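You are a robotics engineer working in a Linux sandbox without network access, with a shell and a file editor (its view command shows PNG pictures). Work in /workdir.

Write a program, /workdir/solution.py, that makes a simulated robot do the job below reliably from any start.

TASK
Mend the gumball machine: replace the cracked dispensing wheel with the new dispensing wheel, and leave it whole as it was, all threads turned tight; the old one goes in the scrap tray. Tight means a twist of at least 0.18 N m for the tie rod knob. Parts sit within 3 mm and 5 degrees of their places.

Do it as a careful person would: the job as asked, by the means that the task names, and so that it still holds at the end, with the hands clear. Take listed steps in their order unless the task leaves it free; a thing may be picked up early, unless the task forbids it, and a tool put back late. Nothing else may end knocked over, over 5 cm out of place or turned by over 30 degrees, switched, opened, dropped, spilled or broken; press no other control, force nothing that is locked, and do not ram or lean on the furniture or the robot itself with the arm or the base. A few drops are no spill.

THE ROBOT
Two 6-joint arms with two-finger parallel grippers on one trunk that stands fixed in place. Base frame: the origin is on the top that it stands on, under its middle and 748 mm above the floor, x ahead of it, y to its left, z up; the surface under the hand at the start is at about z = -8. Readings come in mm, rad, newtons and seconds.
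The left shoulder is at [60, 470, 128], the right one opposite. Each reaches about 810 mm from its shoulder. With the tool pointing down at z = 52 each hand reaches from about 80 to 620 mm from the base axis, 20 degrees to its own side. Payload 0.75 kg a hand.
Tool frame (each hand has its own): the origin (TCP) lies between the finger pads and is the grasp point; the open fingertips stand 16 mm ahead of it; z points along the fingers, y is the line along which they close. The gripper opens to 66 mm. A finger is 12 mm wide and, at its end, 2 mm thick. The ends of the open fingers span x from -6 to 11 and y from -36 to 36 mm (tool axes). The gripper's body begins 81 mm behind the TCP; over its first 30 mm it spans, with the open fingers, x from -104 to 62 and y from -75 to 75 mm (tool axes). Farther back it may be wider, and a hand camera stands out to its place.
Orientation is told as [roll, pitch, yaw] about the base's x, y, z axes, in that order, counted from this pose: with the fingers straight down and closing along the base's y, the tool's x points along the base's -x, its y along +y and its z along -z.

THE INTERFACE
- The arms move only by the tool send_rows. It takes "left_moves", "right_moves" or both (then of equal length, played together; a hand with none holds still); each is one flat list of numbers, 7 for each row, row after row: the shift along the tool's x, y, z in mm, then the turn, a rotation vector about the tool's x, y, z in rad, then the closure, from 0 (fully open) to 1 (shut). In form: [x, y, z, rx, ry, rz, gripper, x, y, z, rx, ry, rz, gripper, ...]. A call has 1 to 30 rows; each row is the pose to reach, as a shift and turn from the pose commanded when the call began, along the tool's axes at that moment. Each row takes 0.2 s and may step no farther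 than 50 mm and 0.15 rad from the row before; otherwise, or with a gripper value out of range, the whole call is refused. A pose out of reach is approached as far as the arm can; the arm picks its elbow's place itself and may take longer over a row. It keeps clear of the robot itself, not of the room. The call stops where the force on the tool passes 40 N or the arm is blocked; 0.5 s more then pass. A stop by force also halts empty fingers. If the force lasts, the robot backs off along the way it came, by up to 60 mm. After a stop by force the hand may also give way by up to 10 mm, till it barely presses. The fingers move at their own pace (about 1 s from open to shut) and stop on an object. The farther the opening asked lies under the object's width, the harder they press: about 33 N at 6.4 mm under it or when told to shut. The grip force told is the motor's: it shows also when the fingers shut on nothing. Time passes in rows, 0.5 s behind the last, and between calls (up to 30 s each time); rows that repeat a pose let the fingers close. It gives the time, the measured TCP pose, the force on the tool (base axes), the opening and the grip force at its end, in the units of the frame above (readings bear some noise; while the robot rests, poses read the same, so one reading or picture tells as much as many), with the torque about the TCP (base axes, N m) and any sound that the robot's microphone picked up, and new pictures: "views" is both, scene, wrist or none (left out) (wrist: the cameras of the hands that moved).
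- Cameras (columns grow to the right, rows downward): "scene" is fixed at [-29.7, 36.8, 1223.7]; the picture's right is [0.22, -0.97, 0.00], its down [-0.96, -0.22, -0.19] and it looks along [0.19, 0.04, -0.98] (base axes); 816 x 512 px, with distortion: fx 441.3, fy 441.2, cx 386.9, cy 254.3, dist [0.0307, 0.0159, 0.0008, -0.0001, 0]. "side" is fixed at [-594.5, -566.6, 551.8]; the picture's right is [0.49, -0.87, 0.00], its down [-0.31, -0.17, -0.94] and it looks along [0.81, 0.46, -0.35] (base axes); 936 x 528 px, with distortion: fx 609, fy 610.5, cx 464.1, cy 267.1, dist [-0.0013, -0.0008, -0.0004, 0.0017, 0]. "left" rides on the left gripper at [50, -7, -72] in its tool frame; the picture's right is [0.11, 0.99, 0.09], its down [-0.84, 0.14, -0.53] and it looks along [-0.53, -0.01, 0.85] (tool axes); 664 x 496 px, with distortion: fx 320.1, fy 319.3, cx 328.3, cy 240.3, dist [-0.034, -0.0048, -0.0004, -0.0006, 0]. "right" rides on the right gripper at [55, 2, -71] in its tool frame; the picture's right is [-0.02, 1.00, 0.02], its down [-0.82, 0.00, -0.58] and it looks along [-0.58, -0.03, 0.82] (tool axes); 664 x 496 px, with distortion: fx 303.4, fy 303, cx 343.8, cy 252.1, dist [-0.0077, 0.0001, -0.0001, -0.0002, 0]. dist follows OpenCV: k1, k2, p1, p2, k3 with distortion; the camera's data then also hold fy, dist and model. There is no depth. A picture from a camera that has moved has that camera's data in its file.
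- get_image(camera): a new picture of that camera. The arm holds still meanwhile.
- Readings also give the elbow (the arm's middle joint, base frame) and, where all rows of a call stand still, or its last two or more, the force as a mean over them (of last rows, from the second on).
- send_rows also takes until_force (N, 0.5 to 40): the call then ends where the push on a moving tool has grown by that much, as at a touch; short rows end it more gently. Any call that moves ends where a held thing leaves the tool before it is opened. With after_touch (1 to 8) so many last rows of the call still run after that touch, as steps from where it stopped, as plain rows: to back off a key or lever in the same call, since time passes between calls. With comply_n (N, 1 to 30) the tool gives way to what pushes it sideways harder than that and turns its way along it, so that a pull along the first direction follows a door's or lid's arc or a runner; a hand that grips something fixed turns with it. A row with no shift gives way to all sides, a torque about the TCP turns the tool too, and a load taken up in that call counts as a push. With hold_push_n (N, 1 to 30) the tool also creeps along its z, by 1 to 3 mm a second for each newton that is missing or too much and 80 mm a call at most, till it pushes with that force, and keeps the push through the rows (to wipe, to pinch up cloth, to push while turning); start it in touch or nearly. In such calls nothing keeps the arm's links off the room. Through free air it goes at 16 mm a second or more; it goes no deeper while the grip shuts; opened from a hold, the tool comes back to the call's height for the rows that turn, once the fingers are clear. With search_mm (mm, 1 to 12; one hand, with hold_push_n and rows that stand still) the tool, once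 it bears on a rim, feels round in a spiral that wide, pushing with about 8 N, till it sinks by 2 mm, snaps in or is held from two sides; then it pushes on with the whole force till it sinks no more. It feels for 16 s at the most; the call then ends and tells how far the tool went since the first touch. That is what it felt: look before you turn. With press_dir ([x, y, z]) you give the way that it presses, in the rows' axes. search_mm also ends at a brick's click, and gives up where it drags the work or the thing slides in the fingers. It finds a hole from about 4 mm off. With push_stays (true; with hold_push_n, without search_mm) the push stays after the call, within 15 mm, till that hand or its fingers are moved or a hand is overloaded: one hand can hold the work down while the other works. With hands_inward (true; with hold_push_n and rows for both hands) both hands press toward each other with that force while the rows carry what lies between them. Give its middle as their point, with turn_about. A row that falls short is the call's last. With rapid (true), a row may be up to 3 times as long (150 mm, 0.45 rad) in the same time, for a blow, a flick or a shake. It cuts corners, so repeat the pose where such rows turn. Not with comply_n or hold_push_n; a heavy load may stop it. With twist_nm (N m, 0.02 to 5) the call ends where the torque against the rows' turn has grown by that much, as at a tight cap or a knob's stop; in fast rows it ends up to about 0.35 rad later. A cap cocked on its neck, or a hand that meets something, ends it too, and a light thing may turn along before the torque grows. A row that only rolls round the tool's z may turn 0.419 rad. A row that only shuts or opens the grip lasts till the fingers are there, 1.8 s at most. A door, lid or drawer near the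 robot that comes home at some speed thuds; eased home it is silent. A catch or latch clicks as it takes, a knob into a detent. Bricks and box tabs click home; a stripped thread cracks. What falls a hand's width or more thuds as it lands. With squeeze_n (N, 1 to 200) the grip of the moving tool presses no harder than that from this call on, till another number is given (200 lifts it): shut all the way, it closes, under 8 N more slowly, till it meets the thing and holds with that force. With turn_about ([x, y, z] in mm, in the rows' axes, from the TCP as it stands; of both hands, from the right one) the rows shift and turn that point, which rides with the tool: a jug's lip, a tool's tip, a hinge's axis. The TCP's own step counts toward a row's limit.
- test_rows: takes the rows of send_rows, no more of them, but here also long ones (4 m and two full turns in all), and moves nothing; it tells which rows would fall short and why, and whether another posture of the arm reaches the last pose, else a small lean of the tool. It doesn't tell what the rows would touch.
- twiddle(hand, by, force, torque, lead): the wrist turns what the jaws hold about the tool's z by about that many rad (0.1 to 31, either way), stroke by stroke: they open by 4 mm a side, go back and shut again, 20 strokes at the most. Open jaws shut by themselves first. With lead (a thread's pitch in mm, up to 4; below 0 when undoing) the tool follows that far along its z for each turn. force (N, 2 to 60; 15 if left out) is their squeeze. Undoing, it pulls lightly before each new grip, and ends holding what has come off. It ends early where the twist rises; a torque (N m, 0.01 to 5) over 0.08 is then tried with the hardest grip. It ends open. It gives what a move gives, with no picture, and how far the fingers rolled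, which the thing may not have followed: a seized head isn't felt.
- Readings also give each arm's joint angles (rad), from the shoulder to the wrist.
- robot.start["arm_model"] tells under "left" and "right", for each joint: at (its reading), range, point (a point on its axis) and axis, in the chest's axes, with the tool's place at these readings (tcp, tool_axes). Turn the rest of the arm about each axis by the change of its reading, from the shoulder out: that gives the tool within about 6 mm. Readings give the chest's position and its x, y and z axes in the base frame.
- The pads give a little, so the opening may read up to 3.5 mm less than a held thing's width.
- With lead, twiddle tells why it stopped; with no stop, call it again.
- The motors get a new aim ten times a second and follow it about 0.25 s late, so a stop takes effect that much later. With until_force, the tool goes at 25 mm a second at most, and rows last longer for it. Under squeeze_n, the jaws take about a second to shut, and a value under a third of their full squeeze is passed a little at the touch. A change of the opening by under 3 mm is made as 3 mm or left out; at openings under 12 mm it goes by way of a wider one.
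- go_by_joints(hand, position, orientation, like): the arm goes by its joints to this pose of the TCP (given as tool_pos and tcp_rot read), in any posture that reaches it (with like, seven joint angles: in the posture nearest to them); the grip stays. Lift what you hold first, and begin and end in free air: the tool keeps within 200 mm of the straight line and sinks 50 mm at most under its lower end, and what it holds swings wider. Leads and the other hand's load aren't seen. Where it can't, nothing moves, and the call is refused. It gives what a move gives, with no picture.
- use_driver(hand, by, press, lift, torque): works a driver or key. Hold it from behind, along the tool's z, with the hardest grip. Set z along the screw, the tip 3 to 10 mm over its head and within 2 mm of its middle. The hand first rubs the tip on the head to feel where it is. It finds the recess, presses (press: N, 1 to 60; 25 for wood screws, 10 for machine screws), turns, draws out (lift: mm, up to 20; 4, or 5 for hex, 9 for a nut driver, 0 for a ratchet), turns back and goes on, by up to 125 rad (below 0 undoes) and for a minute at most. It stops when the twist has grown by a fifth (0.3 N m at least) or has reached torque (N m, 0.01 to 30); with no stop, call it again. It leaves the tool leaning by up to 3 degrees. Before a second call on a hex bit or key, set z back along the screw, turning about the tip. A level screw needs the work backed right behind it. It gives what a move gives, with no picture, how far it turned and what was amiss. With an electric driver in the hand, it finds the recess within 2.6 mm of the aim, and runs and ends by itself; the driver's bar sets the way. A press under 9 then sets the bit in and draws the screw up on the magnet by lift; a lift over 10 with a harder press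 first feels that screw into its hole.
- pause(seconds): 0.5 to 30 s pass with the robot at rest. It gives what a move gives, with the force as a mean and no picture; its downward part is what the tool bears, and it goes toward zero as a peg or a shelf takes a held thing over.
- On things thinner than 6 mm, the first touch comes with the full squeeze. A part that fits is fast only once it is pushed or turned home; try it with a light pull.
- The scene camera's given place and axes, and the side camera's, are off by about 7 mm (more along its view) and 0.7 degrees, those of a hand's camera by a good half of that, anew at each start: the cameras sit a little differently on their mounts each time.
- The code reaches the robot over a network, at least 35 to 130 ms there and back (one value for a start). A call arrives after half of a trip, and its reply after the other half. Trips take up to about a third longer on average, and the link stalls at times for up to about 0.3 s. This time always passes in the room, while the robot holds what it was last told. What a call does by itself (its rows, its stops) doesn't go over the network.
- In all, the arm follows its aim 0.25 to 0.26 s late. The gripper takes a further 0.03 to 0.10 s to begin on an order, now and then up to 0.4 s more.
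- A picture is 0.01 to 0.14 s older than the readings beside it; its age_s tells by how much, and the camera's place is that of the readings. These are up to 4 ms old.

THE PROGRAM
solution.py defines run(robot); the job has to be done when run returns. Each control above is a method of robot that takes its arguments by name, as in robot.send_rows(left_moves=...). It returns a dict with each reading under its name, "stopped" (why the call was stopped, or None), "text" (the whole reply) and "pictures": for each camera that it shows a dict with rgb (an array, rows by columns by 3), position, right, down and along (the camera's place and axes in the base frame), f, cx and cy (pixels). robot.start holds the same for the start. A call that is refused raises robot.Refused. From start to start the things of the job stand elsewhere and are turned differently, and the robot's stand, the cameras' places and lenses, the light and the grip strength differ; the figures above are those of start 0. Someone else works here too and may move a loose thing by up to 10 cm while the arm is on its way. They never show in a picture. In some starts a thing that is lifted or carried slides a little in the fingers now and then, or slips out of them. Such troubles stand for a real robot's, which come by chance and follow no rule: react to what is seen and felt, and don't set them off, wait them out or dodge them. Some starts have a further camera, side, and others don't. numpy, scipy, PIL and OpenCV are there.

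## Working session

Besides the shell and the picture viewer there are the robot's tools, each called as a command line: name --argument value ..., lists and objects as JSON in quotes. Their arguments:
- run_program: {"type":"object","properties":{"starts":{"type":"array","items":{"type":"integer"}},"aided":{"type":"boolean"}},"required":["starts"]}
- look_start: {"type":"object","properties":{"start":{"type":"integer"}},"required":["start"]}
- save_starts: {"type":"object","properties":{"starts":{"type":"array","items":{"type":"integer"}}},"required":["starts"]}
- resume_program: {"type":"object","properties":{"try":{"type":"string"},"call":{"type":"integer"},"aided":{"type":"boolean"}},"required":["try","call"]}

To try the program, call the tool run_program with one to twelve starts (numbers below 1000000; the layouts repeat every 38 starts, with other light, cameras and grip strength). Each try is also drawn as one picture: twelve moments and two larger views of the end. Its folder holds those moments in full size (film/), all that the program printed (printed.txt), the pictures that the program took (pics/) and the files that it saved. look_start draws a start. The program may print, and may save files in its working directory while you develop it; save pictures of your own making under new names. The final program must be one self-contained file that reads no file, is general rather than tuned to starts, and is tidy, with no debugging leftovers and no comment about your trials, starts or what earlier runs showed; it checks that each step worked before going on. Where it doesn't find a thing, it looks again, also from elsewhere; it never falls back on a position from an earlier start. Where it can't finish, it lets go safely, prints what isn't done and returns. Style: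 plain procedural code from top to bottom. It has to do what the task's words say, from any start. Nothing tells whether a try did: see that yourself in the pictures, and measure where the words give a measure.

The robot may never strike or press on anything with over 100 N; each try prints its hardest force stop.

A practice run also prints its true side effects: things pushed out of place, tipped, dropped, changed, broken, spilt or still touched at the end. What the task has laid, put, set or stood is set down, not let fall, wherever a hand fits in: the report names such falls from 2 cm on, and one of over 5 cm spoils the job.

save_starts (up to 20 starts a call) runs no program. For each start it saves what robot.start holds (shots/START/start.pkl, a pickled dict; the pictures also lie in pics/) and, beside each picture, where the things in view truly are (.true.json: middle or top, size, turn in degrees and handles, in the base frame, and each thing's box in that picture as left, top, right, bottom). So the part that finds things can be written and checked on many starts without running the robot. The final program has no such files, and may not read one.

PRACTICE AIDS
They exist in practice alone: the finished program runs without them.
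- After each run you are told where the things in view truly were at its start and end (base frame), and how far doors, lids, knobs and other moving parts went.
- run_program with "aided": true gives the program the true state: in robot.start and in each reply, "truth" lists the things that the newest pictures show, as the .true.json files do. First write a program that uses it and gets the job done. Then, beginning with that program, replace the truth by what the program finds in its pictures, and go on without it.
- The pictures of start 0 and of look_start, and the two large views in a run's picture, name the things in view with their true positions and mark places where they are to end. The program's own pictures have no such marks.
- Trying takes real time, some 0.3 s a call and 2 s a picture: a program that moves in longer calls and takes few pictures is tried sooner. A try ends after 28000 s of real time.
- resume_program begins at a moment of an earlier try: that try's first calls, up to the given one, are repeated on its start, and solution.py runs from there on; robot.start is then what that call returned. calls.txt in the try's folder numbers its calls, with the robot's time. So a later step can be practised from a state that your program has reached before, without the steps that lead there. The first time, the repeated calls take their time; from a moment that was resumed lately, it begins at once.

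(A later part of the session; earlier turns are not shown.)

```bash
cd /workdir && cat build.sh && wc -l dev/*.py && cat dev/a_geo.py dev/b_shapes.py
```

```text
#!/bin/bash
cd /workdir; cat dev/a_geo.py dev/b_shapes.py dev/c_see.py dev/d_move.py dev/e_find.py dev/f_job.py > solution.py
[ -n "$1" ] && cat dev/z_debug.py >> solution.py
[ -n "$2" ] && cat dev/$2.py >> solution.py
python3 -m py_compile solution.py && wc -l solution.py
  142 dev/a_geo.py
   75 dev/b_shapes.py
  214 dev/c_see.py
  210 dev/d_move.py
   24 dev/e1.py
   26 dev/e10.py
   22 dev/e11.py
   11 dev/e12.py
    9 dev/e13.py
   21 dev/e2.py
   19 dev/e3.py
   13 dev/e4.py
   13 dev/e5.py
   16 dev/e6.py
   10 dev/e7.py
   27 dev/e8.py
   22 dev/e9.py
  200 dev/e_find.py
  391 dev/f_job.py
   23 dev/kin.py
   39 dev/lib0.py
   78 dev/lib1.py
   32 dev/lib2.py
    6 dev/model0.py
   38 dev/x1.py
  114 dev/z_debug.py
 1795 total
import cv2
import numpy as np
from scipy.spatial.transform import Rotation

HANDS = ("left", "right")
UP = np.array([0.0, 0.0, 1.0])
DOWNWARD = np.diag([-1.0, 1.0, -1.0])

# The robot, its newest readings, what the hands hold and which parts are stacked on the machine.
STATE = {}
# What is believed at present. Per hand: six joint offsets, then its camera's shift and turn.
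# Per thing: its foot point, tilts about x and y, yaw, scale, and extra stretch along its x and z.
KNOWN = {}


class Stuck(Exception):
    """The job cannot go on."""


class Slipped(Exception):
    """The held part has left the fingers."""


# ---------------------------------------------------------------- geometry

def turn(vector):
    return cv2.Rodrigues(np.array(vector, float))[0]


def turn_vector(matrix):
    return Rotation.from_matrix(matrix).as_rotvec()


def frame(place, axes=np.eye(3)):
    pose = np.eye(4)
    pose[:3, :3], pose[:3, 3] = axes, place
    return pose


def shifted(pose, shift):
    return frame(pose[:3, 3] + shift, pose[:3, :3])


def level(heading):
    return np.array([np.cos(heading), np.sin(heading), 0.0])


def apply(pose, points):
    return np.asarray(points) @ pose[:3, :3].T + pose[:3, 3]


def unpack(six):
    return frame(six[:3], turn([six[3], six[4], 0]) @ turn(six[5] * UP))


def pack(pose):
    axis = np.cross(UP, pose[:3, 2])
    tilt = axis * np.arctan2(np.linalg.norm(axis), pose[2, 2]) / max(np.linalg.norm(axis), 1e-9)
    rest = turn(-tilt) @ pose[:3, :3]
    return np.r_[pose[:3, 3], tilt[:2], np.arctan2(rest[1, 0], rest[0, 0])]


def wrap(angle, period=2 * np.pi):
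    return (angle + period / 2) % period - period / 2


def forward(hand, joints, jacobian=False):
    """The tool's pose at six joint angles."""
    arm = STATE["arm"][hand]
    axes, shift, lines = np.eye(3), np.zeros(3), []
    for angle, point, axis in zip(joints - arm["at"], arm["point"], arm["axis"]):
        lines.append((axes @ axis, axes @ point + shift))
        step = turn(axis * angle)
        shift = shift + axes @ (point - step @ point)
        axes = axes @ step
    pose = frame(shift, axes) @ arm["tool"]
    if not jacobian:
        return pose
    axis, point = np.array(lines).transpose(1, 0, 2)
    return pose, np.c_[np.cross(axis, pose[:3, 3] - point), 300 * axis].T


def inverse(hand, pose, joints):
    """Joint angles near the given ones for a tool pose, and by how much they miss it."""
    joints = np.array(joints, float)
    for _ in range(60):
        now, jacobian = forward(hand, joints, True)
        miss = np.r_[pose[:3, 3] - now[:3, 3], 300 * turn_vector(pose[:3, :3] @ now[:3, :3].T)]
        if np.abs(miss).max() < 0.01:
            break
        step = np.linalg.solve(jacobian.T @ jacobian + 4 * np.eye(6), jacobian.T @ miss)
        joints += step * min(1, 0.3 / np.abs(step).max())
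    return joints, np.abs(miss).max()


def read_pose(hand):
    reading = STATE["reading"]
    axes = Rotation.from_euler("xyz", reading[hand + "_tcp_rot"]).as_matrix() @ DOWNWARD
    return frame(reading[hand + "_tool_pos"], axes)


def note(reading):
    """Keep a reply's readings, with joint angles refined from the finer pose readings."""
    STATE["reading"], STATE["joints"] = reading, {}
    for hand in HANDS:
        joints = np.delete(reading[hand + "_joint angles"], 2) * STATE["arm"][hand]["sense"]
        STATE["joints"][hand] = inverse(hand, read_pose(hand), joints)[0]
    return reading


def tool(hand, moment=STATE):
    """Where the tool truly is, by the present calibration."""
    return forward(hand, moment["joints"][hand] + KNOWN[hand][:6])


def pose_of(name, moment=STATE):
    """Where a thing is, now or at the moment of a view; a held part rides with its hand."""
    pose = unpack(KNOWN[name])
    if name in moment["held"]:
        hand, undo_grasp = moment["held"][name]
        pose = tool(hand, moment) @ undo_grasp @ pose
    return pose


def load_arms(start):
    """Read the arms' models, counting the joints of the mirrored arm the same way round as the other's."""
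    chest = frame(start["chest position"])
    STATE["arm"] = {}
    for hand in HANDS:
        model = start["arm_model"][hand]
        arm = {key: np.delete(model[key], 2, axis=0) for key in ("at", "range", "point", "axis")}
        arm["point"] = apply(chest, arm["point"])
        arm["sense"] = np.where([1, 0, 0, 1, 0, 1], np.sign(arm["axis"][0, 2]), 1)
        arm["at"] *= arm["sense"]
        arm["axis"] *= (arm["sense"] / np.linalg.norm(arm["axis"], axis=1))[:, None]
        axes = Rotation.from_matrix(np.transpose(model["tool_axes"])).as_matrix()
        arm["tool"] = chest @ frame(model["tcp"], axes)
        STATE["arm"][hand] = arm
        KNOWN[hand] = np.zeros(12)
    note(start)




# ---------------------------------------------------------------- the things' shapes

def ring(radius, height, centre=(0, 0), sides=48):
    angles = np.arange(sides) * 2 * np.pi / sides
    return np.c_[centre[0] + radius * np.cos(angles), centre[1] + radius * np.sin(angles), np.full(sides, height)]


def lathe(*profile):
    """Stacked circles, each given as (radius, height)."""
    return np.concatenate([ring(*step) for step in profile])


def slab(*profile):
    """Stacked rounded rectangles, each given as (half length, half width, corner radius, height)."""
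    quarter = ring(1, 0, sides=16)[:5]
    return np.concatenate([(quarter * corner + [long - corner, wide - corner, height]) * [sx, sy, 1]
                           for long, wide, corner, height in profile for sx in (1, -1) for sy in (1, -1)])


def band(radius, low, high):
    lower, upper = ring(radius, low), ring(radius, high)
    return [(np.array([lower[i], lower[i - 1], upper[i], upper[i - 1]]), 1) for i in range(len(lower))]


def finger_shape(gap, margin=0.0):
    """The fingers in the tool frame: their sharp front parts, then rough rear parts."""
    front = np.array([[9.18, 0, 15.74], [9.18, 1.61, 15.74], [-0.63, 0, 15.79], [-23.84, 6.29, -50],
                      [17.3, 19.51, -25], [17.3, 0, -25]]) + [0, gap / 2 - 0.56, 0]
    rear = front[[4, 3, 3, 4, 3]] + [[0.3, 0, 1], [0, -0.3, 1], [-5, -2, -35], [14, 70, -10], [0, 90, -25]]
    if margin:
        front = np.concatenate([front + margin * np.array(way) for way in ([1, 1, 1], [1, -1, 1], [-1, -1, 1])])
    return [(piece * [1, side, 1], mark) for piece, mark in ((front, 1), (rear, -1)) for side in (1, -1)]


# A shape lists convex pieces from back to front, in mm at scale 1, each with a mark. Edges show where
# the marks differ; the ground has the mark 0, and a piece with -1 only hides what is behind it.
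BODY = [(slab((72.5, 72.5, 33, 0), (73.2, 73.2, 33, 12.7), (61.8, 61.8, 18.6, 17)), 1),
        (slab((61.8, 61.8, 18.6, 17), (59.9, 59.9, 26.7, 92)), 1),
        (lathe((60.3, 92), (60.3, 106.7), (57.4, 112.2)), 1)]
BULB = lathe((50, 0), (51.5, 22), (63, 43), (65, 61), (61, 81), (50, 96), (36, 103))
COVERED_BODY = BODY + [(lathe((58.5, 112), (58.5, 120)), -1), (BULB + 109 * UP, -1)]
LID = [(lathe((34.7, 0), (34.7, 8)), 1), (lathe((35.35, 8), (35.35, 11.6), (34.1, 13)), 1),
       (lathe((19.1, 13), (19.1, 26), (17.4, 27.8)), 1)]
WHEEL = [(lathe((41.4, 0), (41.4, 11.5)), 0), (ring(41.4, 11.5), 2),
         *[(ring(11.2, 11.5, centre[1::-1], 24), 1) for centre in ring(27.4, 0, sides=3)],
         (lathe((15.5, 11.5), (15.5, 30)), -1), (ring(13, 30), 2), (ring(8.26, 29.9), 1)]
SHAPES = {
    "whole machine": COVERED_BODY + [(lathe((38, 208), (39.5, 218), (39.5, 236), (23, 250)), 0),
                                     (lathe((31.5, 210.5), (31.5, 216)), 1), (lathe((32.6, 216), (32.6, 220)), -1),
                                     *[(points + 219.7 * UP, 1) for points, _ in LID],
                                     (lathe((16.5, 247), (16.5, 270)), -1)],
    "machine": COVERED_BODY,
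    "open machine": BODY + [(ring(57.1, 114.2), 0), (ring(51, 113.7), 1),
                            (lathe((45, 100), (45, 112), (20, 132)), -1)],
    "old wheel": WHEEL,
    "new wheel": WHEEL,
    "globe": [(BULB, 0)] + band(31.35, 101.7, 107.35),
    "lid": LID,
    "seated lid": [(lathe((32.5, -11), (32.5, 0)), -1)] + LID,
    "rod": [(lathe((1, 0), (3, 4), (3, 134)), 1), (lathe((10, 133), (10, 138)), -1),
            (lathe((15.1, 138), (15.1, 153.4), (14.7, 154)), 2), (ring(14.7, 154), 3)],
    "stand": [(slab((26.7, 26.7, 0.5, 0), (26.7, 26.7, 0.5, 53.5)), 1), (slab((26.7, 26.7, 0.5, 53.5)), 2),
              (slab((3.9, 3.9, 0.1, 53.5)), 0)],
    "tray": [(slab((72, 58, 8, 0), (74, 60, 8, 35)), 1)],
}


def shape_of(name, view):
    if name == "fingers":
        return finger_shape(view["gap"])
    if name == "machine" and "globe" not in view["stack"]:
        return SHAPES["open machine"]
    return SHAPES["seated lid" if name == "lid" and name in view["stack"] else name]
```

```bash
cd /workdir && cat dev/c_see.py
```

```text
# ---------------------------------------------------------------- fitting shapes to pictures

def redness(rgb):
    red, green = rgb[..., :1], rgb[..., 1:2]
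    return np.clip((red - green) / (red + green + 15) / 0.35, 0, 1)


def warmth(rgb):
    red, blue = rgb[..., :1], rgb[..., 2:]
    return (red - blue) / (red + blue + 15) / 0.25


def darkness(rgb):
    return -np.log(rgb.sum(-1, keepdims=True) + 30)


def contrast(rgb):
    """A tone of three channels, whose edges count whichever way they go."""
    return np.log(rgb + 10)


def tone_of(name):
    if name.endswith("machine") or name in ("lid", "globe"):
        return redness
    return {"fingers": darkness, "tray": warmth}.get(name, contrast)


def make_view(hand, picture):
    """A hand camera's undistorted picture with the state that belongs to it."""
    lens = np.array([[picture["f"], 0, picture["cx"]],
                     [0, picture.get("fy", picture["f"]), picture["cy"]], [0, 0, 1]])
    rgb = np.ascontiguousarray(picture["rgb"], np.float32)
    maps = cv2.initUndistortRectifyMap(lens, np.array(picture.get("dist", np.zeros(5)), float), None, lens,
                                       rgb.shape[1::-1], cv2.CV_32FC1)
    axes = Rotation.from_matrix(np.transpose([picture["right"], picture["down"], picture["along"]])).as_matrix()
    STATE["mount"].setdefault(hand, np.linalg.inv(read_pose(hand)) @ frame(picture["position"], axes))
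    return {"hand": hand, "lens": lens, "rgb": cv2.remap(rgb, *maps, cv2.INTER_LINEAR, None, cv2.BORDER_REPLICATE),
            "gap": STATE["reading"][hand + "_finger_gap"], "joints": STATE["joints"],
            "held": dict(STATE["held"]), "stack": list(STATE["stack"]), "slopes": {}}


def shoot(hand):
    return make_view(hand, STATE["robot"].get_image(camera=hand)["pictures"][hand])


def camera_pose(view):
    fix, mount = KNOWN[view["hand"]], STATE["mount"][view["hand"]]
    return tool(view["hand"], view) @ frame(mount[:3, 3] + fix[6:9], turn(fix[9:]) @ mount[:3, :3])


def scaled_pose(name, moment=STATE):
    scale, long, tall = KNOWN[name][6:]
    return pose_of(name, moment) @ np.diag([scale * long, scale, scale * tall, 1])


def to_camera(view, name):
    """From the coordinates of a thing's shape to the camera's."""
    pose = tool(view["hand"], view) if name == "fingers" else scaled_pose(name, view)
    return np.linalg.inv(camera_pose(view)) @ pose


def project(view, points):
    flat = points[..., :2] / np.maximum(points[..., 2:], 3.0)
    return flat * view["lens"].diagonal()[:2] + view["lens"][:2, 2]


def sample(image, pixels, how=cv2.INTER_LINEAR, border=cv2.BORDER_REPLICATE):
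    return cv2.remap(image, pixels.astype(np.float32), None, how, borderMode=border)


def outline(view, name, spacing=4.0):
    """The points of a thing's visible edges, and the picture directions in which the mark falls there."""
    height, width = view["rgb"].shape[:2]
    pieces, pose = shape_of(name, view), to_camera(view, name)
    layers = [(apply(pose, points), mark) for points, mark in pieces]
    above = view["stack"][view["stack"].index(name):] if name in view["stack"] else []
    for cover in {*above, *view["held"], "fingers"} - {name}:
        shape, pose = finger_shape(view["gap"], 1.5) if cover == "fingers" else SHAPES[cover], to_camera(view, cover)
        layers += [(apply(pose, points), -1) for points, _ in shape]
    owner, hulls = np.zeros((height, width), np.uint8), []
    for index, (points, _) in enumerate(layers):
        pixels = np.clip(project(view, points), -4000, 4000)
        hull = cv2.convexHull(pixels.astype(np.float32), returnPoints=False)[:, 0]
        cv2.fillConvexPoly(owner, np.round(pixels[hull] * 8).astype(np.int32), index + 1, shift=3)
        hulls.append((pixels, hull))
    marks = np.array([0] + [mark for _, mark in layers])
    spots, normals = [], []
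    for index, ((points, mark), (pixels, hull)) in enumerate(zip(pieces, hulls)):
        after = np.roll(hull, -1)
        side = pixels[after] - pixels[hull]
        length = np.linalg.norm(side, axis=1) + 1e-6
        along = np.arange(0, 0.999 * length.sum(), spacing)
        k = np.searchsorted(np.cumsum(length), along)
        share = (1 - (np.cumsum(length)[k] - along) / length[k])[:, None]
        at = pixels[hull[k]] + share * side[k]
        out = side[k, ::-1] * [1, -1] / length[k, None]
        inside, outside, beyond = sample(owner, at + np.multiply.outer([-1.2, 1.8, 3.5], out), cv2.INTER_NEAREST)
        keep = (inside == index + 1) & (marks[outside] == marks[beyond]) & (marks[outside] != mark)
        keep &= (np.minimum(marks[outside], mark) >= 0) & (at > 8).all(1) & (at < [width - 9, height - 9]).all(1)
        depth = np.maximum(layers[index][0][:, 2:], 3.0)
        share = share * depth[hull[k]] / (share * depth[hull[k]] + (1 - share) * depth[after[k]])
        spots.append((points[hull[k]] * (1 - share) + points[after[k]] * share)[keep])
        normals.append((out * np.sign(mark - marks[outside])[:, None])[keep])
    return np.concatenate(spots), np.concatenate(normals)


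def best_shift(view, tone, pixels, normals, span):
    """The shift in the picture that lays an outline best on the edges."""
    step = max(1.0, span / 14)
    if (tone, span) not in view["slopes"]:
        smooth = np.atleast_3d(cv2.GaussianBlur(tone(view["rgb"]), (0, 0), step))
        slopes = np.stack(np.gradient(smooth, axis=(1, 0)), -1) * np.float32(step)
        steepest = (slopes ** 2).sum(3).argmax(2)
        slope = np.take_along_axis(slopes, steepest[..., None, None], 2)[:, :, 0]
        view["slopes"] = {(tone, span): slope / (np.linalg.norm(slope, axis=2, keepdims=True) + 0.05)}
    steps = np.arange(-span, span + 0.1, step)
    shifts = np.stack(np.meshgrid(steps, steps), -1).reshape(-1, 2)
    falls = -(sample(view["slopes"][tone, span], pixels + shifts[:, None]) * normals).sum(2)
    score = (np.abs(falls) if tone is contrast else falls).mean(1)
    return shifts[np.argmax(score * (1 - 0.1 * (shifts ** 2).sum(1) / span ** 2))]


def find_edges(view, tone, pixels, normals, reach):
    """Along each normal, where the tone falls most steeply, and whether that is a real edge."""
    steps = np.arange(-reach - 3, reach + 3.1, 0.5)
    line = pixels[:, None] + steps[:, None] * normals[:, None]
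    across = (normals[:, ::-1] * [1, -1])[:, None]
    rgb = np.mean([sample(view["rgb"], line + k * across) for k in (-1.3, 0, 1.3)], axis=0)
    tones = tone(rgb)
    fall = (tones[:, :-6] - tones[:, 6:])[:, 3:-3]
    fall = np.linalg.norm(fall, axis=2) if tone is contrast else fall[..., 0]
    best = np.argmax(fall * (1 - 0.4 * (steps[6:-6] / reach) ** 2), axis=1)
    rows, near = np.arange(len(best))[:, None], best[:, None] + np.arange(2, 11)
    change = rgb[rows, near - 1] - rgb[rows, near + 1]
    weight = np.maximum((change * change.sum(1, keepdims=True)).sum(2), 0) ** 2 + 1e-9
    offset = (weight * steps[near]).sum(1) / weight.sum(1)
    return pixels + offset[:, None] * normals, fall[rows[:, 0], best] > 0.1


def match(view, name, reach, span=0):
    """A sight: points of a thing's outline, paired with the edges that the picture shows near them."""
    spots, normals = outline(view, name)
    pairs = np.zeros((0, 7))
    if len(spots):
        pixels = project(view, apply(to_camera(view, name), spots))
        if span:
            pixels += best_shift(view, tone_of(name), pixels, normals, span)
        edges, good = find_edges(view, tone_of(name), pixels, normals, reach)
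        pairs = np.c_[spots, normals, edges][good]
    return {"view": view, "name": name, "pairs": pairs, "count": len(spots)}


def misfit(sight):
    view, pairs = sight["view"], sight["pairs"]
    pixels = project(view, apply(to_camera(view, sight["name"]), pairs[:, :3]))
    return ((pixels - pairs[:, 5:]) * pairs[:, 3:5]).sum(1)


def agreement(sight):
    """The share of the expected outline that lies on edges."""
    return np.sum(np.abs(misfit(sight)) < 1.4) / max(sight["count"], 30)


def adjust(sights, priors, tolerance):
    """Robust least squares on the beliefs named in priors, each given as (mean, spread)."""
    free = [(key, i) for key, (_, spread) in priors.items() for i in np.flatnonzero(spread)]
    mean, spread = (np.array([priors[key][k][i] for key, i in free], float) for k in (0, 1))
    for _ in range(3):
        normal = np.eye(len(free))
        pull = (np.array([KNOWN[key][i] for key, i in free]) - mean) / spread
        for sight in sights:
            view, name, error = sight["view"], sight["name"], misfit(sight)
            slopes = np.zeros((len(error), len(free) + 3))
            for column, (key, i) in enumerate(free):
                if key in (name, view["hand"]):
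                    KNOWN[key][i] += 1e-3 * spread[column]
                    slopes[:, column] = (misfit(sight) - error) * 1e3
                    KNOWN[key][i] -= 1e-3 * spread[column]
            if name != "fingers":
                # The joints' play shifts each picture's camera a little on its own.
                points, normals = apply(to_camera(view, name), sight["pairs"][:, :3]), sight["pairs"][:, 3:5]
                for k, nudge in enumerate(0.5 * np.eye(3)):
                    slopes[:, k - 3] = ((project(view, points + nudge) - project(view, points)) * normals).sum(1)
            weight = 1 / (1 + (error / tolerance) ** 2) ** 2 / np.clip(tolerance, 1.5, 3) ** 2
            full, side = slopes.T @ (slopes * weight[:, None]), slopes.T @ (error * weight)
            play = full[:-3, -3:] @ np.linalg.inv(full[-3:, -3:] + np.eye(3))
            normal += full[:-3, :-3] - play @ full[-3:, :-3]
            pull += side[:-3] - play @ side[-3:]
        for (key, i), step in zip(free, np.linalg.solve(normal, -pull) * spread):
            KNOWN[key][i] += step


def fit(targets, priors, span=0, reaches=(10, 6, 3, 3)):
    """Fit beliefs to (view, thing) targets from coarse to fine; returns the last sights."""
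    for reach in reaches:
        sights = [match(view, name, reach, span) for view, name in targets]
        if span:
            adjust(sights, priors, 2 * span)
        adjust(sights, priors, reach / 2.5)
        span = 0
    return sights


def locate(name, views, spread, span=14, least=0.5, reaches=(8, 5, 3, 3)):
    """Refine a thing's pose near where it is believed. Returns the best sight, or None if it is not there."""
    before = KNOWN[name].copy()
    sight = max(fit([(view, name) for view in views], {name: (before, spread)}, span, reaches), key=agreement)
    sight["agreement"], sight["pose"] = agreement(sight), KNOWN[name].copy()
    if sight["agreement"] >= least:
        return sight
    KNOWN[name] = before
    return None
```

```bash
cd /workdir && cat dev/d_move.py
```

```text
# ---------------------------------------------------------------- moving the arms

# Corners of the gripper's body, its two cameras and the wrist, then the fingertips, in the tool frame.
GRIPPER = np.array([[x, side * y, z] for side in (1, -1) for x, y, z in (
    (-104, 25, -81), (-65, 25, -81), (-25, 75, -81), (30, 75, -81), (0, 55, -45), (68, 20, -58), (40, 40, -130),
    (40, 40, -180), (30, 40, -230), (10, 35, 16))], float)
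# Upright cylinders (x, y, radius, top) round the robot's own mast and the arms' bases.
FIXTURES = [(0, 0, 56, 75), (0, 0, 40, 135), (-20, 0, 36, 230), (-55, 0, 36, 330), (-90, 0, 36, 430),
            (60, 470, 85, 170), (60, -470, 85, 170)]
# Upright cylinders (radius, top) round each thing at scale 1.
BULK = {"machine": [(90, 100), (62, 132)], "globe": [(64, 90), (48, 104), (32, 121)], "lid": [(36, 28)],
        "rod": [(16, 154)], "old wheel": [(42, 32)], "new wheel": [(42, 32)], "stand": [(38, 54)], "tray": [(85, 36)]}


def other(hand):
    return HANDS[1 - HANDS.index(hand)]


def held_by(hand):
    return [name for name, (holder, _) in STATE["held"].items() if holder == hand]


def shoulder(hand):
    return STATE["arm"][hand]["point"][1]


def polar(hand, place):
    """Bearing and level distance of a place from the shoulder."""
    x, y = place[:2] - shoulder(hand)[:2]
    return np.arctan2(y, x), np.hypot(x, y)


def hand_axes(heading, lean, roll=0.0):
    """The tool pointing down, then leaning toward a heading; its camera looks that way from behind."""
    return turn(heading * UP) @ turn([0, -lean, 0]) @ DOWNWARD @ turn(roll * UP)


def heading_of(pose):
    return np.arctan2(-pose[1, 0], -pose[0, 0])


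def clearance(points):
    """How far the points stay from the robot's fixtures and from all known things that are not held."""
    posts = np.array(FIXTURES + [(*KNOWN[name][:2], radius * KNOWN[name][6], KNOWN[name][2] + top * KNOWN[name][6])
                                 for name in BULK if name in KNOWN and name not in STATE["held"]
                                 for radius, top in BULK[name]])
    aside = np.linalg.norm(points[:, None, :2] - posts[:, :2], axis=2) - posts[:, 2]
    return np.maximum(aside, points[:, 2:] - posts[:, 3]).min()


def ease(hand, pose):
    """Roughly by how many mm a pose keeps off the arm's limits and off obstacles, less a toll for twisting."""
    bearing = polar(hand, pose[:3, 3])[0]
    twist = wrap(heading_of(pose) - bearing)
    wrist = pose[:3, 3] - 200 * pose[:3, 2] - shoulder(hand)
    room = min(30, 595 - np.linalg.norm(wrist), (np.hypot(*wrist[:2]) - 30) / 2,
               clearance(apply(pose, GRIPPER[GRIPPER[:, 2] < 0])))
    if abs(twist) > 1.9 or room < -30:
        return -100.0
    joints, miss = inverse(hand, pose, [bearing, 0, 1.6, 0, 1.2, -twist])
    limits = STATE["arm"][hand]["range"]
    angle = min((joints - limits[:, 0]).min(), (limits[:, 1] - joints).min(), joints[4] - 0.05, 1.5 - abs(joints[3]))
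    return min(room, 120 * (angle - 0.05)) - 8 * abs(twist) - 10 * miss


def send(hand, rows, **options):
    """Send rows of shifts and turns with the present grip; notices when a held part is gone."""
    moves = [float(value) for row in rows for value in (*row, STATE["grip"][hand])]
    reply = note(STATE["robot"].send_rows(**{hand + "_moves": moves}, **options))
    for name, (holder, _) in list(STATE["held"].items()):
        if reply[holder + "_finger_gap"] < STATE["width"] - 6:
            let_go_of(name)
            raise Slipped(name)
    return reply


def let_go_of(name):
    KNOWN[name][:6] = pack(pose_of(name))
    del STATE["held"][name]


def set_gap(hand, gap):
    STATE["grip"][hand] = max(0.0, 1 - gap / 66)
    return send(hand, np.zeros((1, 6)))[hand + "_finger_gap"]


def roll(hand, angle, advance=0.0, step=0.4, **options):
    count = int(abs(angle) / step) + 1
    return send(hand, np.outer(np.arange(1, count + 1) / count, [0, 0, advance, 0, 0, angle]), **options)


def plan(hand, poses, step):
    """The joint angles on straight lines from pose to pose, or None if the arm cannot follow them."""
    path, start, joints = [], tool(hand), STATE["joints"][hand] + KNOWN[hand][:6]
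    least, most = STATE["arm"][hand]["range"].T
    for pose in poses:
        shift, swing = pose[:3, 3] - start[:3, 3], turn_vector(pose[:3, :3] @ start[:3, :3].T)
        count = int(max(np.linalg.norm(shift) / step, np.linalg.norm(swing) / 0.1)) + 1
        for share in np.arange(1, count + 1) / count:
            between = frame(start[:3, 3] + share * shift, turn(share * swing) @ start[:3, :3])
            joints, miss = inverse(hand, between, joints)
            path.append(joints - KNOWN[hand][:6])
            if miss > 5 or (path[-1] < least).any() or (path[-1] > most).any():
                return None
        start = pose
    return path


def move(hand, *poses, step=36.0):
    """Go from pose to pose and tell whether nothing stopped it. Each joint is led by its friction's dead band."""
    path = plan(hand, poses, step)
    if not path:
        raise Stuck("a place is out of the %s arm's reach" % hand)
    dead_band = np.array([4.5, np.clip(polar(hand, poses[-1][:3, 3])[1] / 55, 3, 9), 8.5, 2.3, 2.5, 5]) / 1000
    for first in range(0, len(path), 30):
        at, lead, rows = STATE["joints"][hand], STATE["lead"][hand], []
        undo = np.linalg.inv(forward(hand, at + lead))
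        for joints in path[first:first + 30]:
            moving = np.abs(joints - at) > 0.0012
            lead, at = np.where(moving, np.sign(joints - at) * dead_band, lead), np.where(moving, joints, at)
            row = undo @ forward(hand, at + lead)
            rows.append([*row[:3, 3], *turn_vector(row[:3, :3])])
        STATE["lead"][hand] = np.zeros(6)
        if send(hand, rows)["stopped"] or np.linalg.norm((read_pose(hand) - forward(hand, at))[:3, 3]) > 15:
            return False
        STATE["lead"][hand] = np.clip(at + lead - STATE["joints"][hand], -dead_band, dead_band)
    return True


def settle(hand, pose, within=0.8, step=8.0, point=np.zeros(3)):
    """Repeat a move till a point that rides with the tool has truly arrived."""
    for _ in range(6):
        miss = apply(tool(hand), point) - apply(pose, point)
        if np.hypot(*miss[:2]) < within and abs(miss[2]) < 2.2:
            return
        move(hand, pose, step=step)


def arc(hand, start, goal, height, inward, ramp):
    """Poses on a swing round the shoulder: up to a height over a ramp's length, and drawn inward halfway."""
    (bearing, radius), (last_bearing, last_radius) = polar(hand, start[:3, 3]), polar(hand, goal[:3, 3])
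    swing = last_bearing - bearing + wrap(heading_of(goal) - last_bearing) - wrap(heading_of(start) - bearing)
    rest = turn_vector((turn(swing * UP) @ start[:3, :3]).T @ goal[:3, :3])
    length = np.linalg.norm(goal[:2, 3] - start[:2, 3]) + 30 * abs(swing)
    poses = []
    for share in np.linspace(0, 1, int(length / 30) + 2):
        out = radius + share * (last_radius - radius) - inward * np.sin(share * np.pi)
        place = shoulder(hand) + out * level(bearing + share * (last_bearing - bearing))
        place[2] = start[2, 3] + share * (goal[2, 3] - start[2, 3])
        place[2] += max(height - place[2], 0) * (min(min(share, 1 - share) * length / ramp, 1) if ramp else 1)
        poses.append(frame(place, turn(share * swing * UP) @ start[:3, :3] @ turn(share * rest)))
    return poses


def travel(hand, goal):
    """Go up as far as needed, across, and down to a pose, with the hand and its load clear of everything."""
    start = tool(hand)
    points = np.concatenate([GRIPPER] + [apply(np.linalg.inv(start) @ scaled_pose(name), SHAPES[name][0][0][::4])
                                         for name in held_by(hand)])
    low, high = sorted([start[2, 3], goal[2, 3]])
    routes = []
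    for height in [*np.arange(low, high, 40), high, *np.arange(high + 20, max(high + 30, 300), 20)]:
        for inward, ramp in ((0, 0), (60, 0), (0, 100)):
            poses = arc(hand, start, goal, height, inward, ramp)
            room = clearance(np.concatenate([apply(pose, points) for pose in poses]))
            stretch = max(np.linalg.norm(apply(pose, -200 * UP) - shoulder(hand)) for pose in poses)
            routes.append((min(room, 25, 2 * (600 - stretch)) - 0.03 * (height + inward + ramp), room, poses))
    for _, room, poses in sorted(routes, key=lambda route: -route[0]):
        if room > 0 and plan(hand, poses + [goal], 36):
            if move(hand, *poses, goal):
                return
            break
    raise Stuck("the %s arm finds no free way" % hand)


def overlook(hand, bearing, radius=175.0):
    """Hold the hand high above everything, looking over the table; an empty hand opens to see more."""
    place = shoulder(hand) * [1, 1, 0] + radius * level(bearing) + 330 * UP
    if np.linalg.norm(tool(hand)[:3, 3] - place) > 10:
        STATE["grip"][hand] = float(bool(held_by(hand)))
        travel(hand, frame(place, hand_axes(bearing, 0.12)))


def rest(hand):
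    overlook(hand, polar(hand, KNOWN["machine"])[0])


def lower(hand, goal, mouths):
    """Step down to a pose, slowly at the heights where a part may catch, till something bears it.

    Returns how far above the pose that was."""
    small = 1.2 + polar(hand, goal[:3, 3])[1] / 150
    height, free, owed = tool(hand)[2, 3] - goal[2, 3], [], 0.0
    while height > -15 and owed < 5 * small:
        room = min(height - mouth - 5 for mouth in (*mouths, 0) if height > mouth - 8 or mouth == 0)
        step = small if owed else np.clip(room, small, 30)
        went = move(hand, shifted(goal, (height - step) * UP), step=4.0)
        sunk, force = height - (tool(hand)[2, 3] - goal[2, 3]), STATE["reading"][hand + "_ft_force"][2]
        height -= sunk
        load = force - min(free[-3:], default=2)
        owed = owed + min(step - sunk, small) if sunk < step / 2 else 0.0
        if not went or load > 12 or (owed and load > (4 if height < 2.5 else 9)):
            break
        if not owed:
            free.append(max(force, 0))
    if owed:
        send(hand, [[*(0.6 * owed * tool(hand)[2, :3]), 0, 0, 0]])
    return height
```

```bash
cd /workdir && cat dev/e_find.py
```

```text
# ---------------------------------------------------------------- finding things

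CELL = 4.0
GRID = np.stack(np.meshgrid(np.arange(-200, 640, CELL), np.arange(-600, 600, CELL)), -1)
# Per thing: the height and radius at which it shows from above, the turn after which it looks the same,
# and how freely a fit may change its pose.
LOOKS = {"whole machine": (50, 70, np.pi / 2, [40, 40, 15, 0.06, 0.06, 0.5, 0.05]),
         "machine": (50, 70, np.pi / 2, [20, 20, 1, 0, 0, 0.3]),
         "old wheel": (12, 42, 2 * np.pi / 3, [20, 20, 1.5, 0, 0, 0.5]),
         "new wheel": (12, 42, 2 * np.pi / 3, [20, 20, 1.5, 0, 0, 0.5]),
         "globe": (104, 36, 0.1, [20, 20, 1.5]),
         "lid": (12, 36, 0.1, [20, 20, 1.5]),
         "stand": (35, 32, np.pi / 2, [20, 20, 0.5, 0, 0, 0.5, 0.1, 0, 0.08]),
         "tray": (25, 70, np.pi, [20, 20, 0.5, 0, 0, 0.5, 0.08, 0.08])}
# How far a hand's joint offsets and its camera's shift and turn are expected to be off.
ARM_SPREAD = [0.02, 0.01, 0.01, 0.04, 0.03, 0.05, 3.5, 3, 3.5, 0.004, 0.004, 0.004]


def plan_view(view, height):
    """The picture as seen from above on the grid at a height, black where it shows nothing."""
    points = apply(np.linalg.inv(camera_pose(view)), np.dstack([GRID, np.full(GRID.shape[:2], height)]))
    return sample(cv2.blur(view["rgb"], (3, 3)), project(view, points), border=cv2.BORDER_CONSTANT)


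def unlike_table(plan):
    """From 0 to 1, how much warmer than the blue table top each cell is, and which cells are bright enough to tell."""
    blue = plan[..., 2] - plan[..., 0]
    table = np.median(plan[blue >= np.percentile(blue[plan.sum(2) > 0], 80)], axis=0)
    warmer = (warmth(plan) - warmth(table))[..., 0] / max(-warmth(table)[0], 0.2)
    return np.clip(2 * warmer - 0.6, 0, 1), plan.max(2) > 0.5 * table.max()


def candidates(name, view):
    """The likeliest places for a thing: islands of its size that stand out from the table."""
    height, radius = np.array(LOOKS[name][:2]) * KNOWN[name][6]
    plan = plan_view(view, KNOWN[name][2] + height)
    marked = redness(plan)[..., 0] if tone_of(name) is redness else np.multiply(*unlike_table(plan))
    steps = np.arange(-25, 26) * CELL
    distance = np.hypot(*np.meshgrid(steps, steps))
    inner, outer = distance < radius, (distance > radius + 6) & (distance < radius + 28)
    score = cv2.filter2D(marked, -1, inner / inner.sum() - outer / outer.sum())
    score[np.linalg.norm(GRID - shoulder(view["hand"])[:2], axis=2) > 660] = 0
    for _ in range(4):
        place = GRID[np.unravel_index(score.argmax(), score.shape)]
        if score.max() > 0.03:
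            yield place
        score[np.linalg.norm(GRID - place, axis=2) < 1.3 * radius] = 0


def recognize(name, view, places=None):
    """Try a thing at likely places in a picture, turned every way. Returns the best sight or None."""
    before, sights = KNOWN[name], []
    period, spread = LOOKS[name][2:]
    for place in places or list(candidates(name, view)):
        for extra in np.arange(0, period, 0.4):
            KNOWN[name] = np.r_[place, before[2], 0, 0, before[5] + wrap(extra, period), before[6:]]
            sight = locate(name, [view], spread, 20, 0.6, (12, 8, 5, 3))
            if sight and np.abs(sight["pose"][6:] / before[6:] - 1).max() < 0.25:
                sights.append(sight)
    best = max(sights, key=lambda sight: sight["agreement"] - 0.02 * abs(sight["pose"][5] - before[5]), default=None)
    KNOWN[name] = best["pose"].copy() if best else before
    return best


def search(name, hands):
    """Sweep the table with the hands' cameras till a thing shows, and shows again in a second, aimed look."""
    guess = KNOWN.pop(name)
    for radius, bearings in ((175, [1.3]), (175, [1.75, 0.85]), (290, [0.4, 0.85, 1.3, 1.75])):
        for hand in hands:
            for bearing in bearings:
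                overlook(hand, -np.sign(shoulder(hand)[1]) * bearing, radius)
                KNOWN[name] = guess
                if recognize(name, shoot(hand)):
                    toward, distance = polar(hand, KNOWN[name])
                    overlook(hand, toward, np.clip(distance - (260 if "machine" in name else 120), 175, 380))
                    sight = locate(name, [shoot(hand)], LOOKS[name][3], 20, 0.7)
                    if sight and sight["count"] > 40:
                        return sight
                del KNOWN[name]
    raise Stuck("the %s is nowhere to be seen" % name)


def search_table(name, hands, scale):
    yaw = KNOWN[name][5] if name in KNOWN else 0.0
    KNOWN[name] = np.array([0, 0, STATE["table"], 0, 0, yaw, scale, 1, 1])
    return search(name, hands)


def look_at(hand, target, distance, twist=0.0, lean=0.0, spin=0.0):
    """Picture a target just above the fingertips, about as asked. Returns a list of that view, or an empty one."""
    for farther, flatter in ((1, 0), (1.15, 0), (1, 0.2), (0.87, 0), (1.3, 0), (1.3, 0.2), (1, -0.25)):
        axes = hand_axes(polar(hand, target)[0] + twist, lean + flatter, spin)
        pose = frame(target - axes @ apply(STATE["mount"][hand], farther * distance * np.array([0, -0.2, 0.98])), axes)
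        if ease(hand, pose) > 0 and clearance(apply(pose, GRIPPER)) > 30:
            STATE["grip"][hand] = 0.0
            travel(hand, pose)
            return [shoot(hand)]
    return []


def calibrate():
    """Find the machine, and use it and the fingers as patterns to learn the joints' and cameras' errors."""
    name = "whole machine"
    priors = {hand: (np.zeros(12), ARM_SPREAD) for hand in HANDS}
    priors[name] = (np.array([0, 0, 0, 0, 0, 0, 0.93, 1, 1]), [1000, 1000, 10, 0, 0, 10, 0.06])
    KNOWN[name], sights = priors[name][0].copy(), []

    def learn(sight):
        sights.append(sight)
        KNOWN[name][3:5] = 0
        for tolerance in (200, 3):
            adjust(sights, priors, tolerance)

    for hand in HANDS:
        overlook(hand, -np.sign(shoulder(hand)[1]) * 1.3)
        sights += fit([(shoot(hand), "fingers")], {hand: priors[hand]}, 30, (20, 10, 5, 3))
    for hand in HANDS:
        learn(search(name, [hand]))
    for hand in HANDS:
        KNOWN["machine"], seen = KNOWN[name].copy(), 0
        stack_up(["old wheel", "globe", "lid", "rod"])
        middle = apply(scaled_pose(name), 125 * UP)
        for angles in ((0, 0.3, 0), (0.5, 0.35, 0.6), (0.6, 0.75, 0), (0, 0.85, 0), (-0.6, 0.6, 0), (-0.5, 0.35, -0.6)):
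            for view in look_at(hand, middle, 260, *np.multiply(angles, [-1, 1, -1] if hand == "right" else 1)):
                sight = locate(name, [view], [15, 15, 10, 0.03, 0.03, 0.05, 0.02], 28)
                if sight:
                    learn(sight)
                    seen += 1
        rest(hand)
        if seen < 2:
            raise Stuck("the %s hand cannot see the machine well enough" % hand)
    fit([(sight["view"], sight["name"]) for sight in sights], priors, 0, (4, 3))
    KNOWN["machine"], STATE["table"] = KNOWN[name].copy(), KNOWN[name][2]
    stack_up(STATE["stack"])


def sight_machine(hand):
    """Look at the machine from near by with the working hand, and let the other one keep watch from afar."""
    rest(other(hand))
    watch_machine(other(hand))
    before, covered = KNOWN["machine"].copy(), "globe" in STATE["stack"]
    for twist in (0, 0.3, -0.3):
        views = look_at(hand, apply(scaled_pose("machine"), 85 * UP), 190 + 70 * covered, twist, 0.3 + 0.3 * covered)
        if views and locate("machine", views, LOOKS["machine"][3], 20):
            return carry_stack(before)
    raise Stuck("the machine cannot be made out")


def watch_machine(hand, doubt=0.0):
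    """Follow the machine with a resting hand's camera, unless it has shifted by less than the doubt."""
    before, view = KNOWN["machine"].copy(), shoot(hand)
    if not locate("machine", [view], [20, 20, 0, 0, 0, 0.3], least=0.6):
        recognize("machine", view)
    if np.linalg.norm(KNOWN["machine"][:2] - before[:2]) < doubt:
        KNOWN["machine"] = before
    carry_stack(before)


def carry_stack(before):
    """Move the beliefs about the stacked parts along with the one about the machine."""
    change = pose_of("machine") @ np.linalg.inv(unpack(before))
    for name in STATE["stack"]:
        KNOWN[name][:6] = pack(change @ unpack(KNOWN[name]))


def inspect(hand, name, distance, twists):
    """Look closely at a thing on the table; if it has gone, search for it first."""
    for _ in range(3):
        views = [view for twist in twists for view in look_at(hand, KNOWN[name][:3] + LOOKS[name][0] * UP, distance, twist)]
        if views and locate(name, views, LOOKS[name][3], 28, 0.6):
            return
        search_table(name, [hand], KNOWN[name][6])
    raise Stuck("the %s cannot be made out" % name)


def find_free_spot(hand, name):
    """A bare and roomy piece of table near the machine where the hand can set a part down."""
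    radius = BULK[name][0][0] * KNOWN[name][6] + 35
    spots = []
    for place in GRID[::5, ::5].reshape(-1, 2):
        spot = np.r_[place, STATE["table"]]
        room = clearance(spot[None] - 200 * UP) - radius if 270 < polar(hand, spot)[1] < 480 else 0
        if room > 0:
            spots.append((np.linalg.norm(spot - KNOWN["machine"][:3]) - 4 * min(room, 50), spot))
    bare, looked = np.zeros(GRID.shape[:2], bool), []
    for _, spot in sorted(spots, key=lambda entry: entry[0]):
        bearing = polar(hand, spot)[0]
        pose = grasp_pose(name, frame(spot), bearing)
        if min(ease(hand, pose), ease(hand, backed(pose, 35, 35))) < 12:
            continue
        if all(abs(bearing - done) > 0.15 for done in looked):
            overlook(hand, bearing, 260)
            warm, bright = unlike_table(plan_view(shoot(hand), STATE["table"]))
            bare |= bright & (warm < 0.5)
            looked.append(bearing)
        if bare[np.linalg.norm(GRID - spot[:2], axis=2) < radius].mean() > 0.985:
            return spot
    raise Stuck("there is no free spot for the %s" % name)
```

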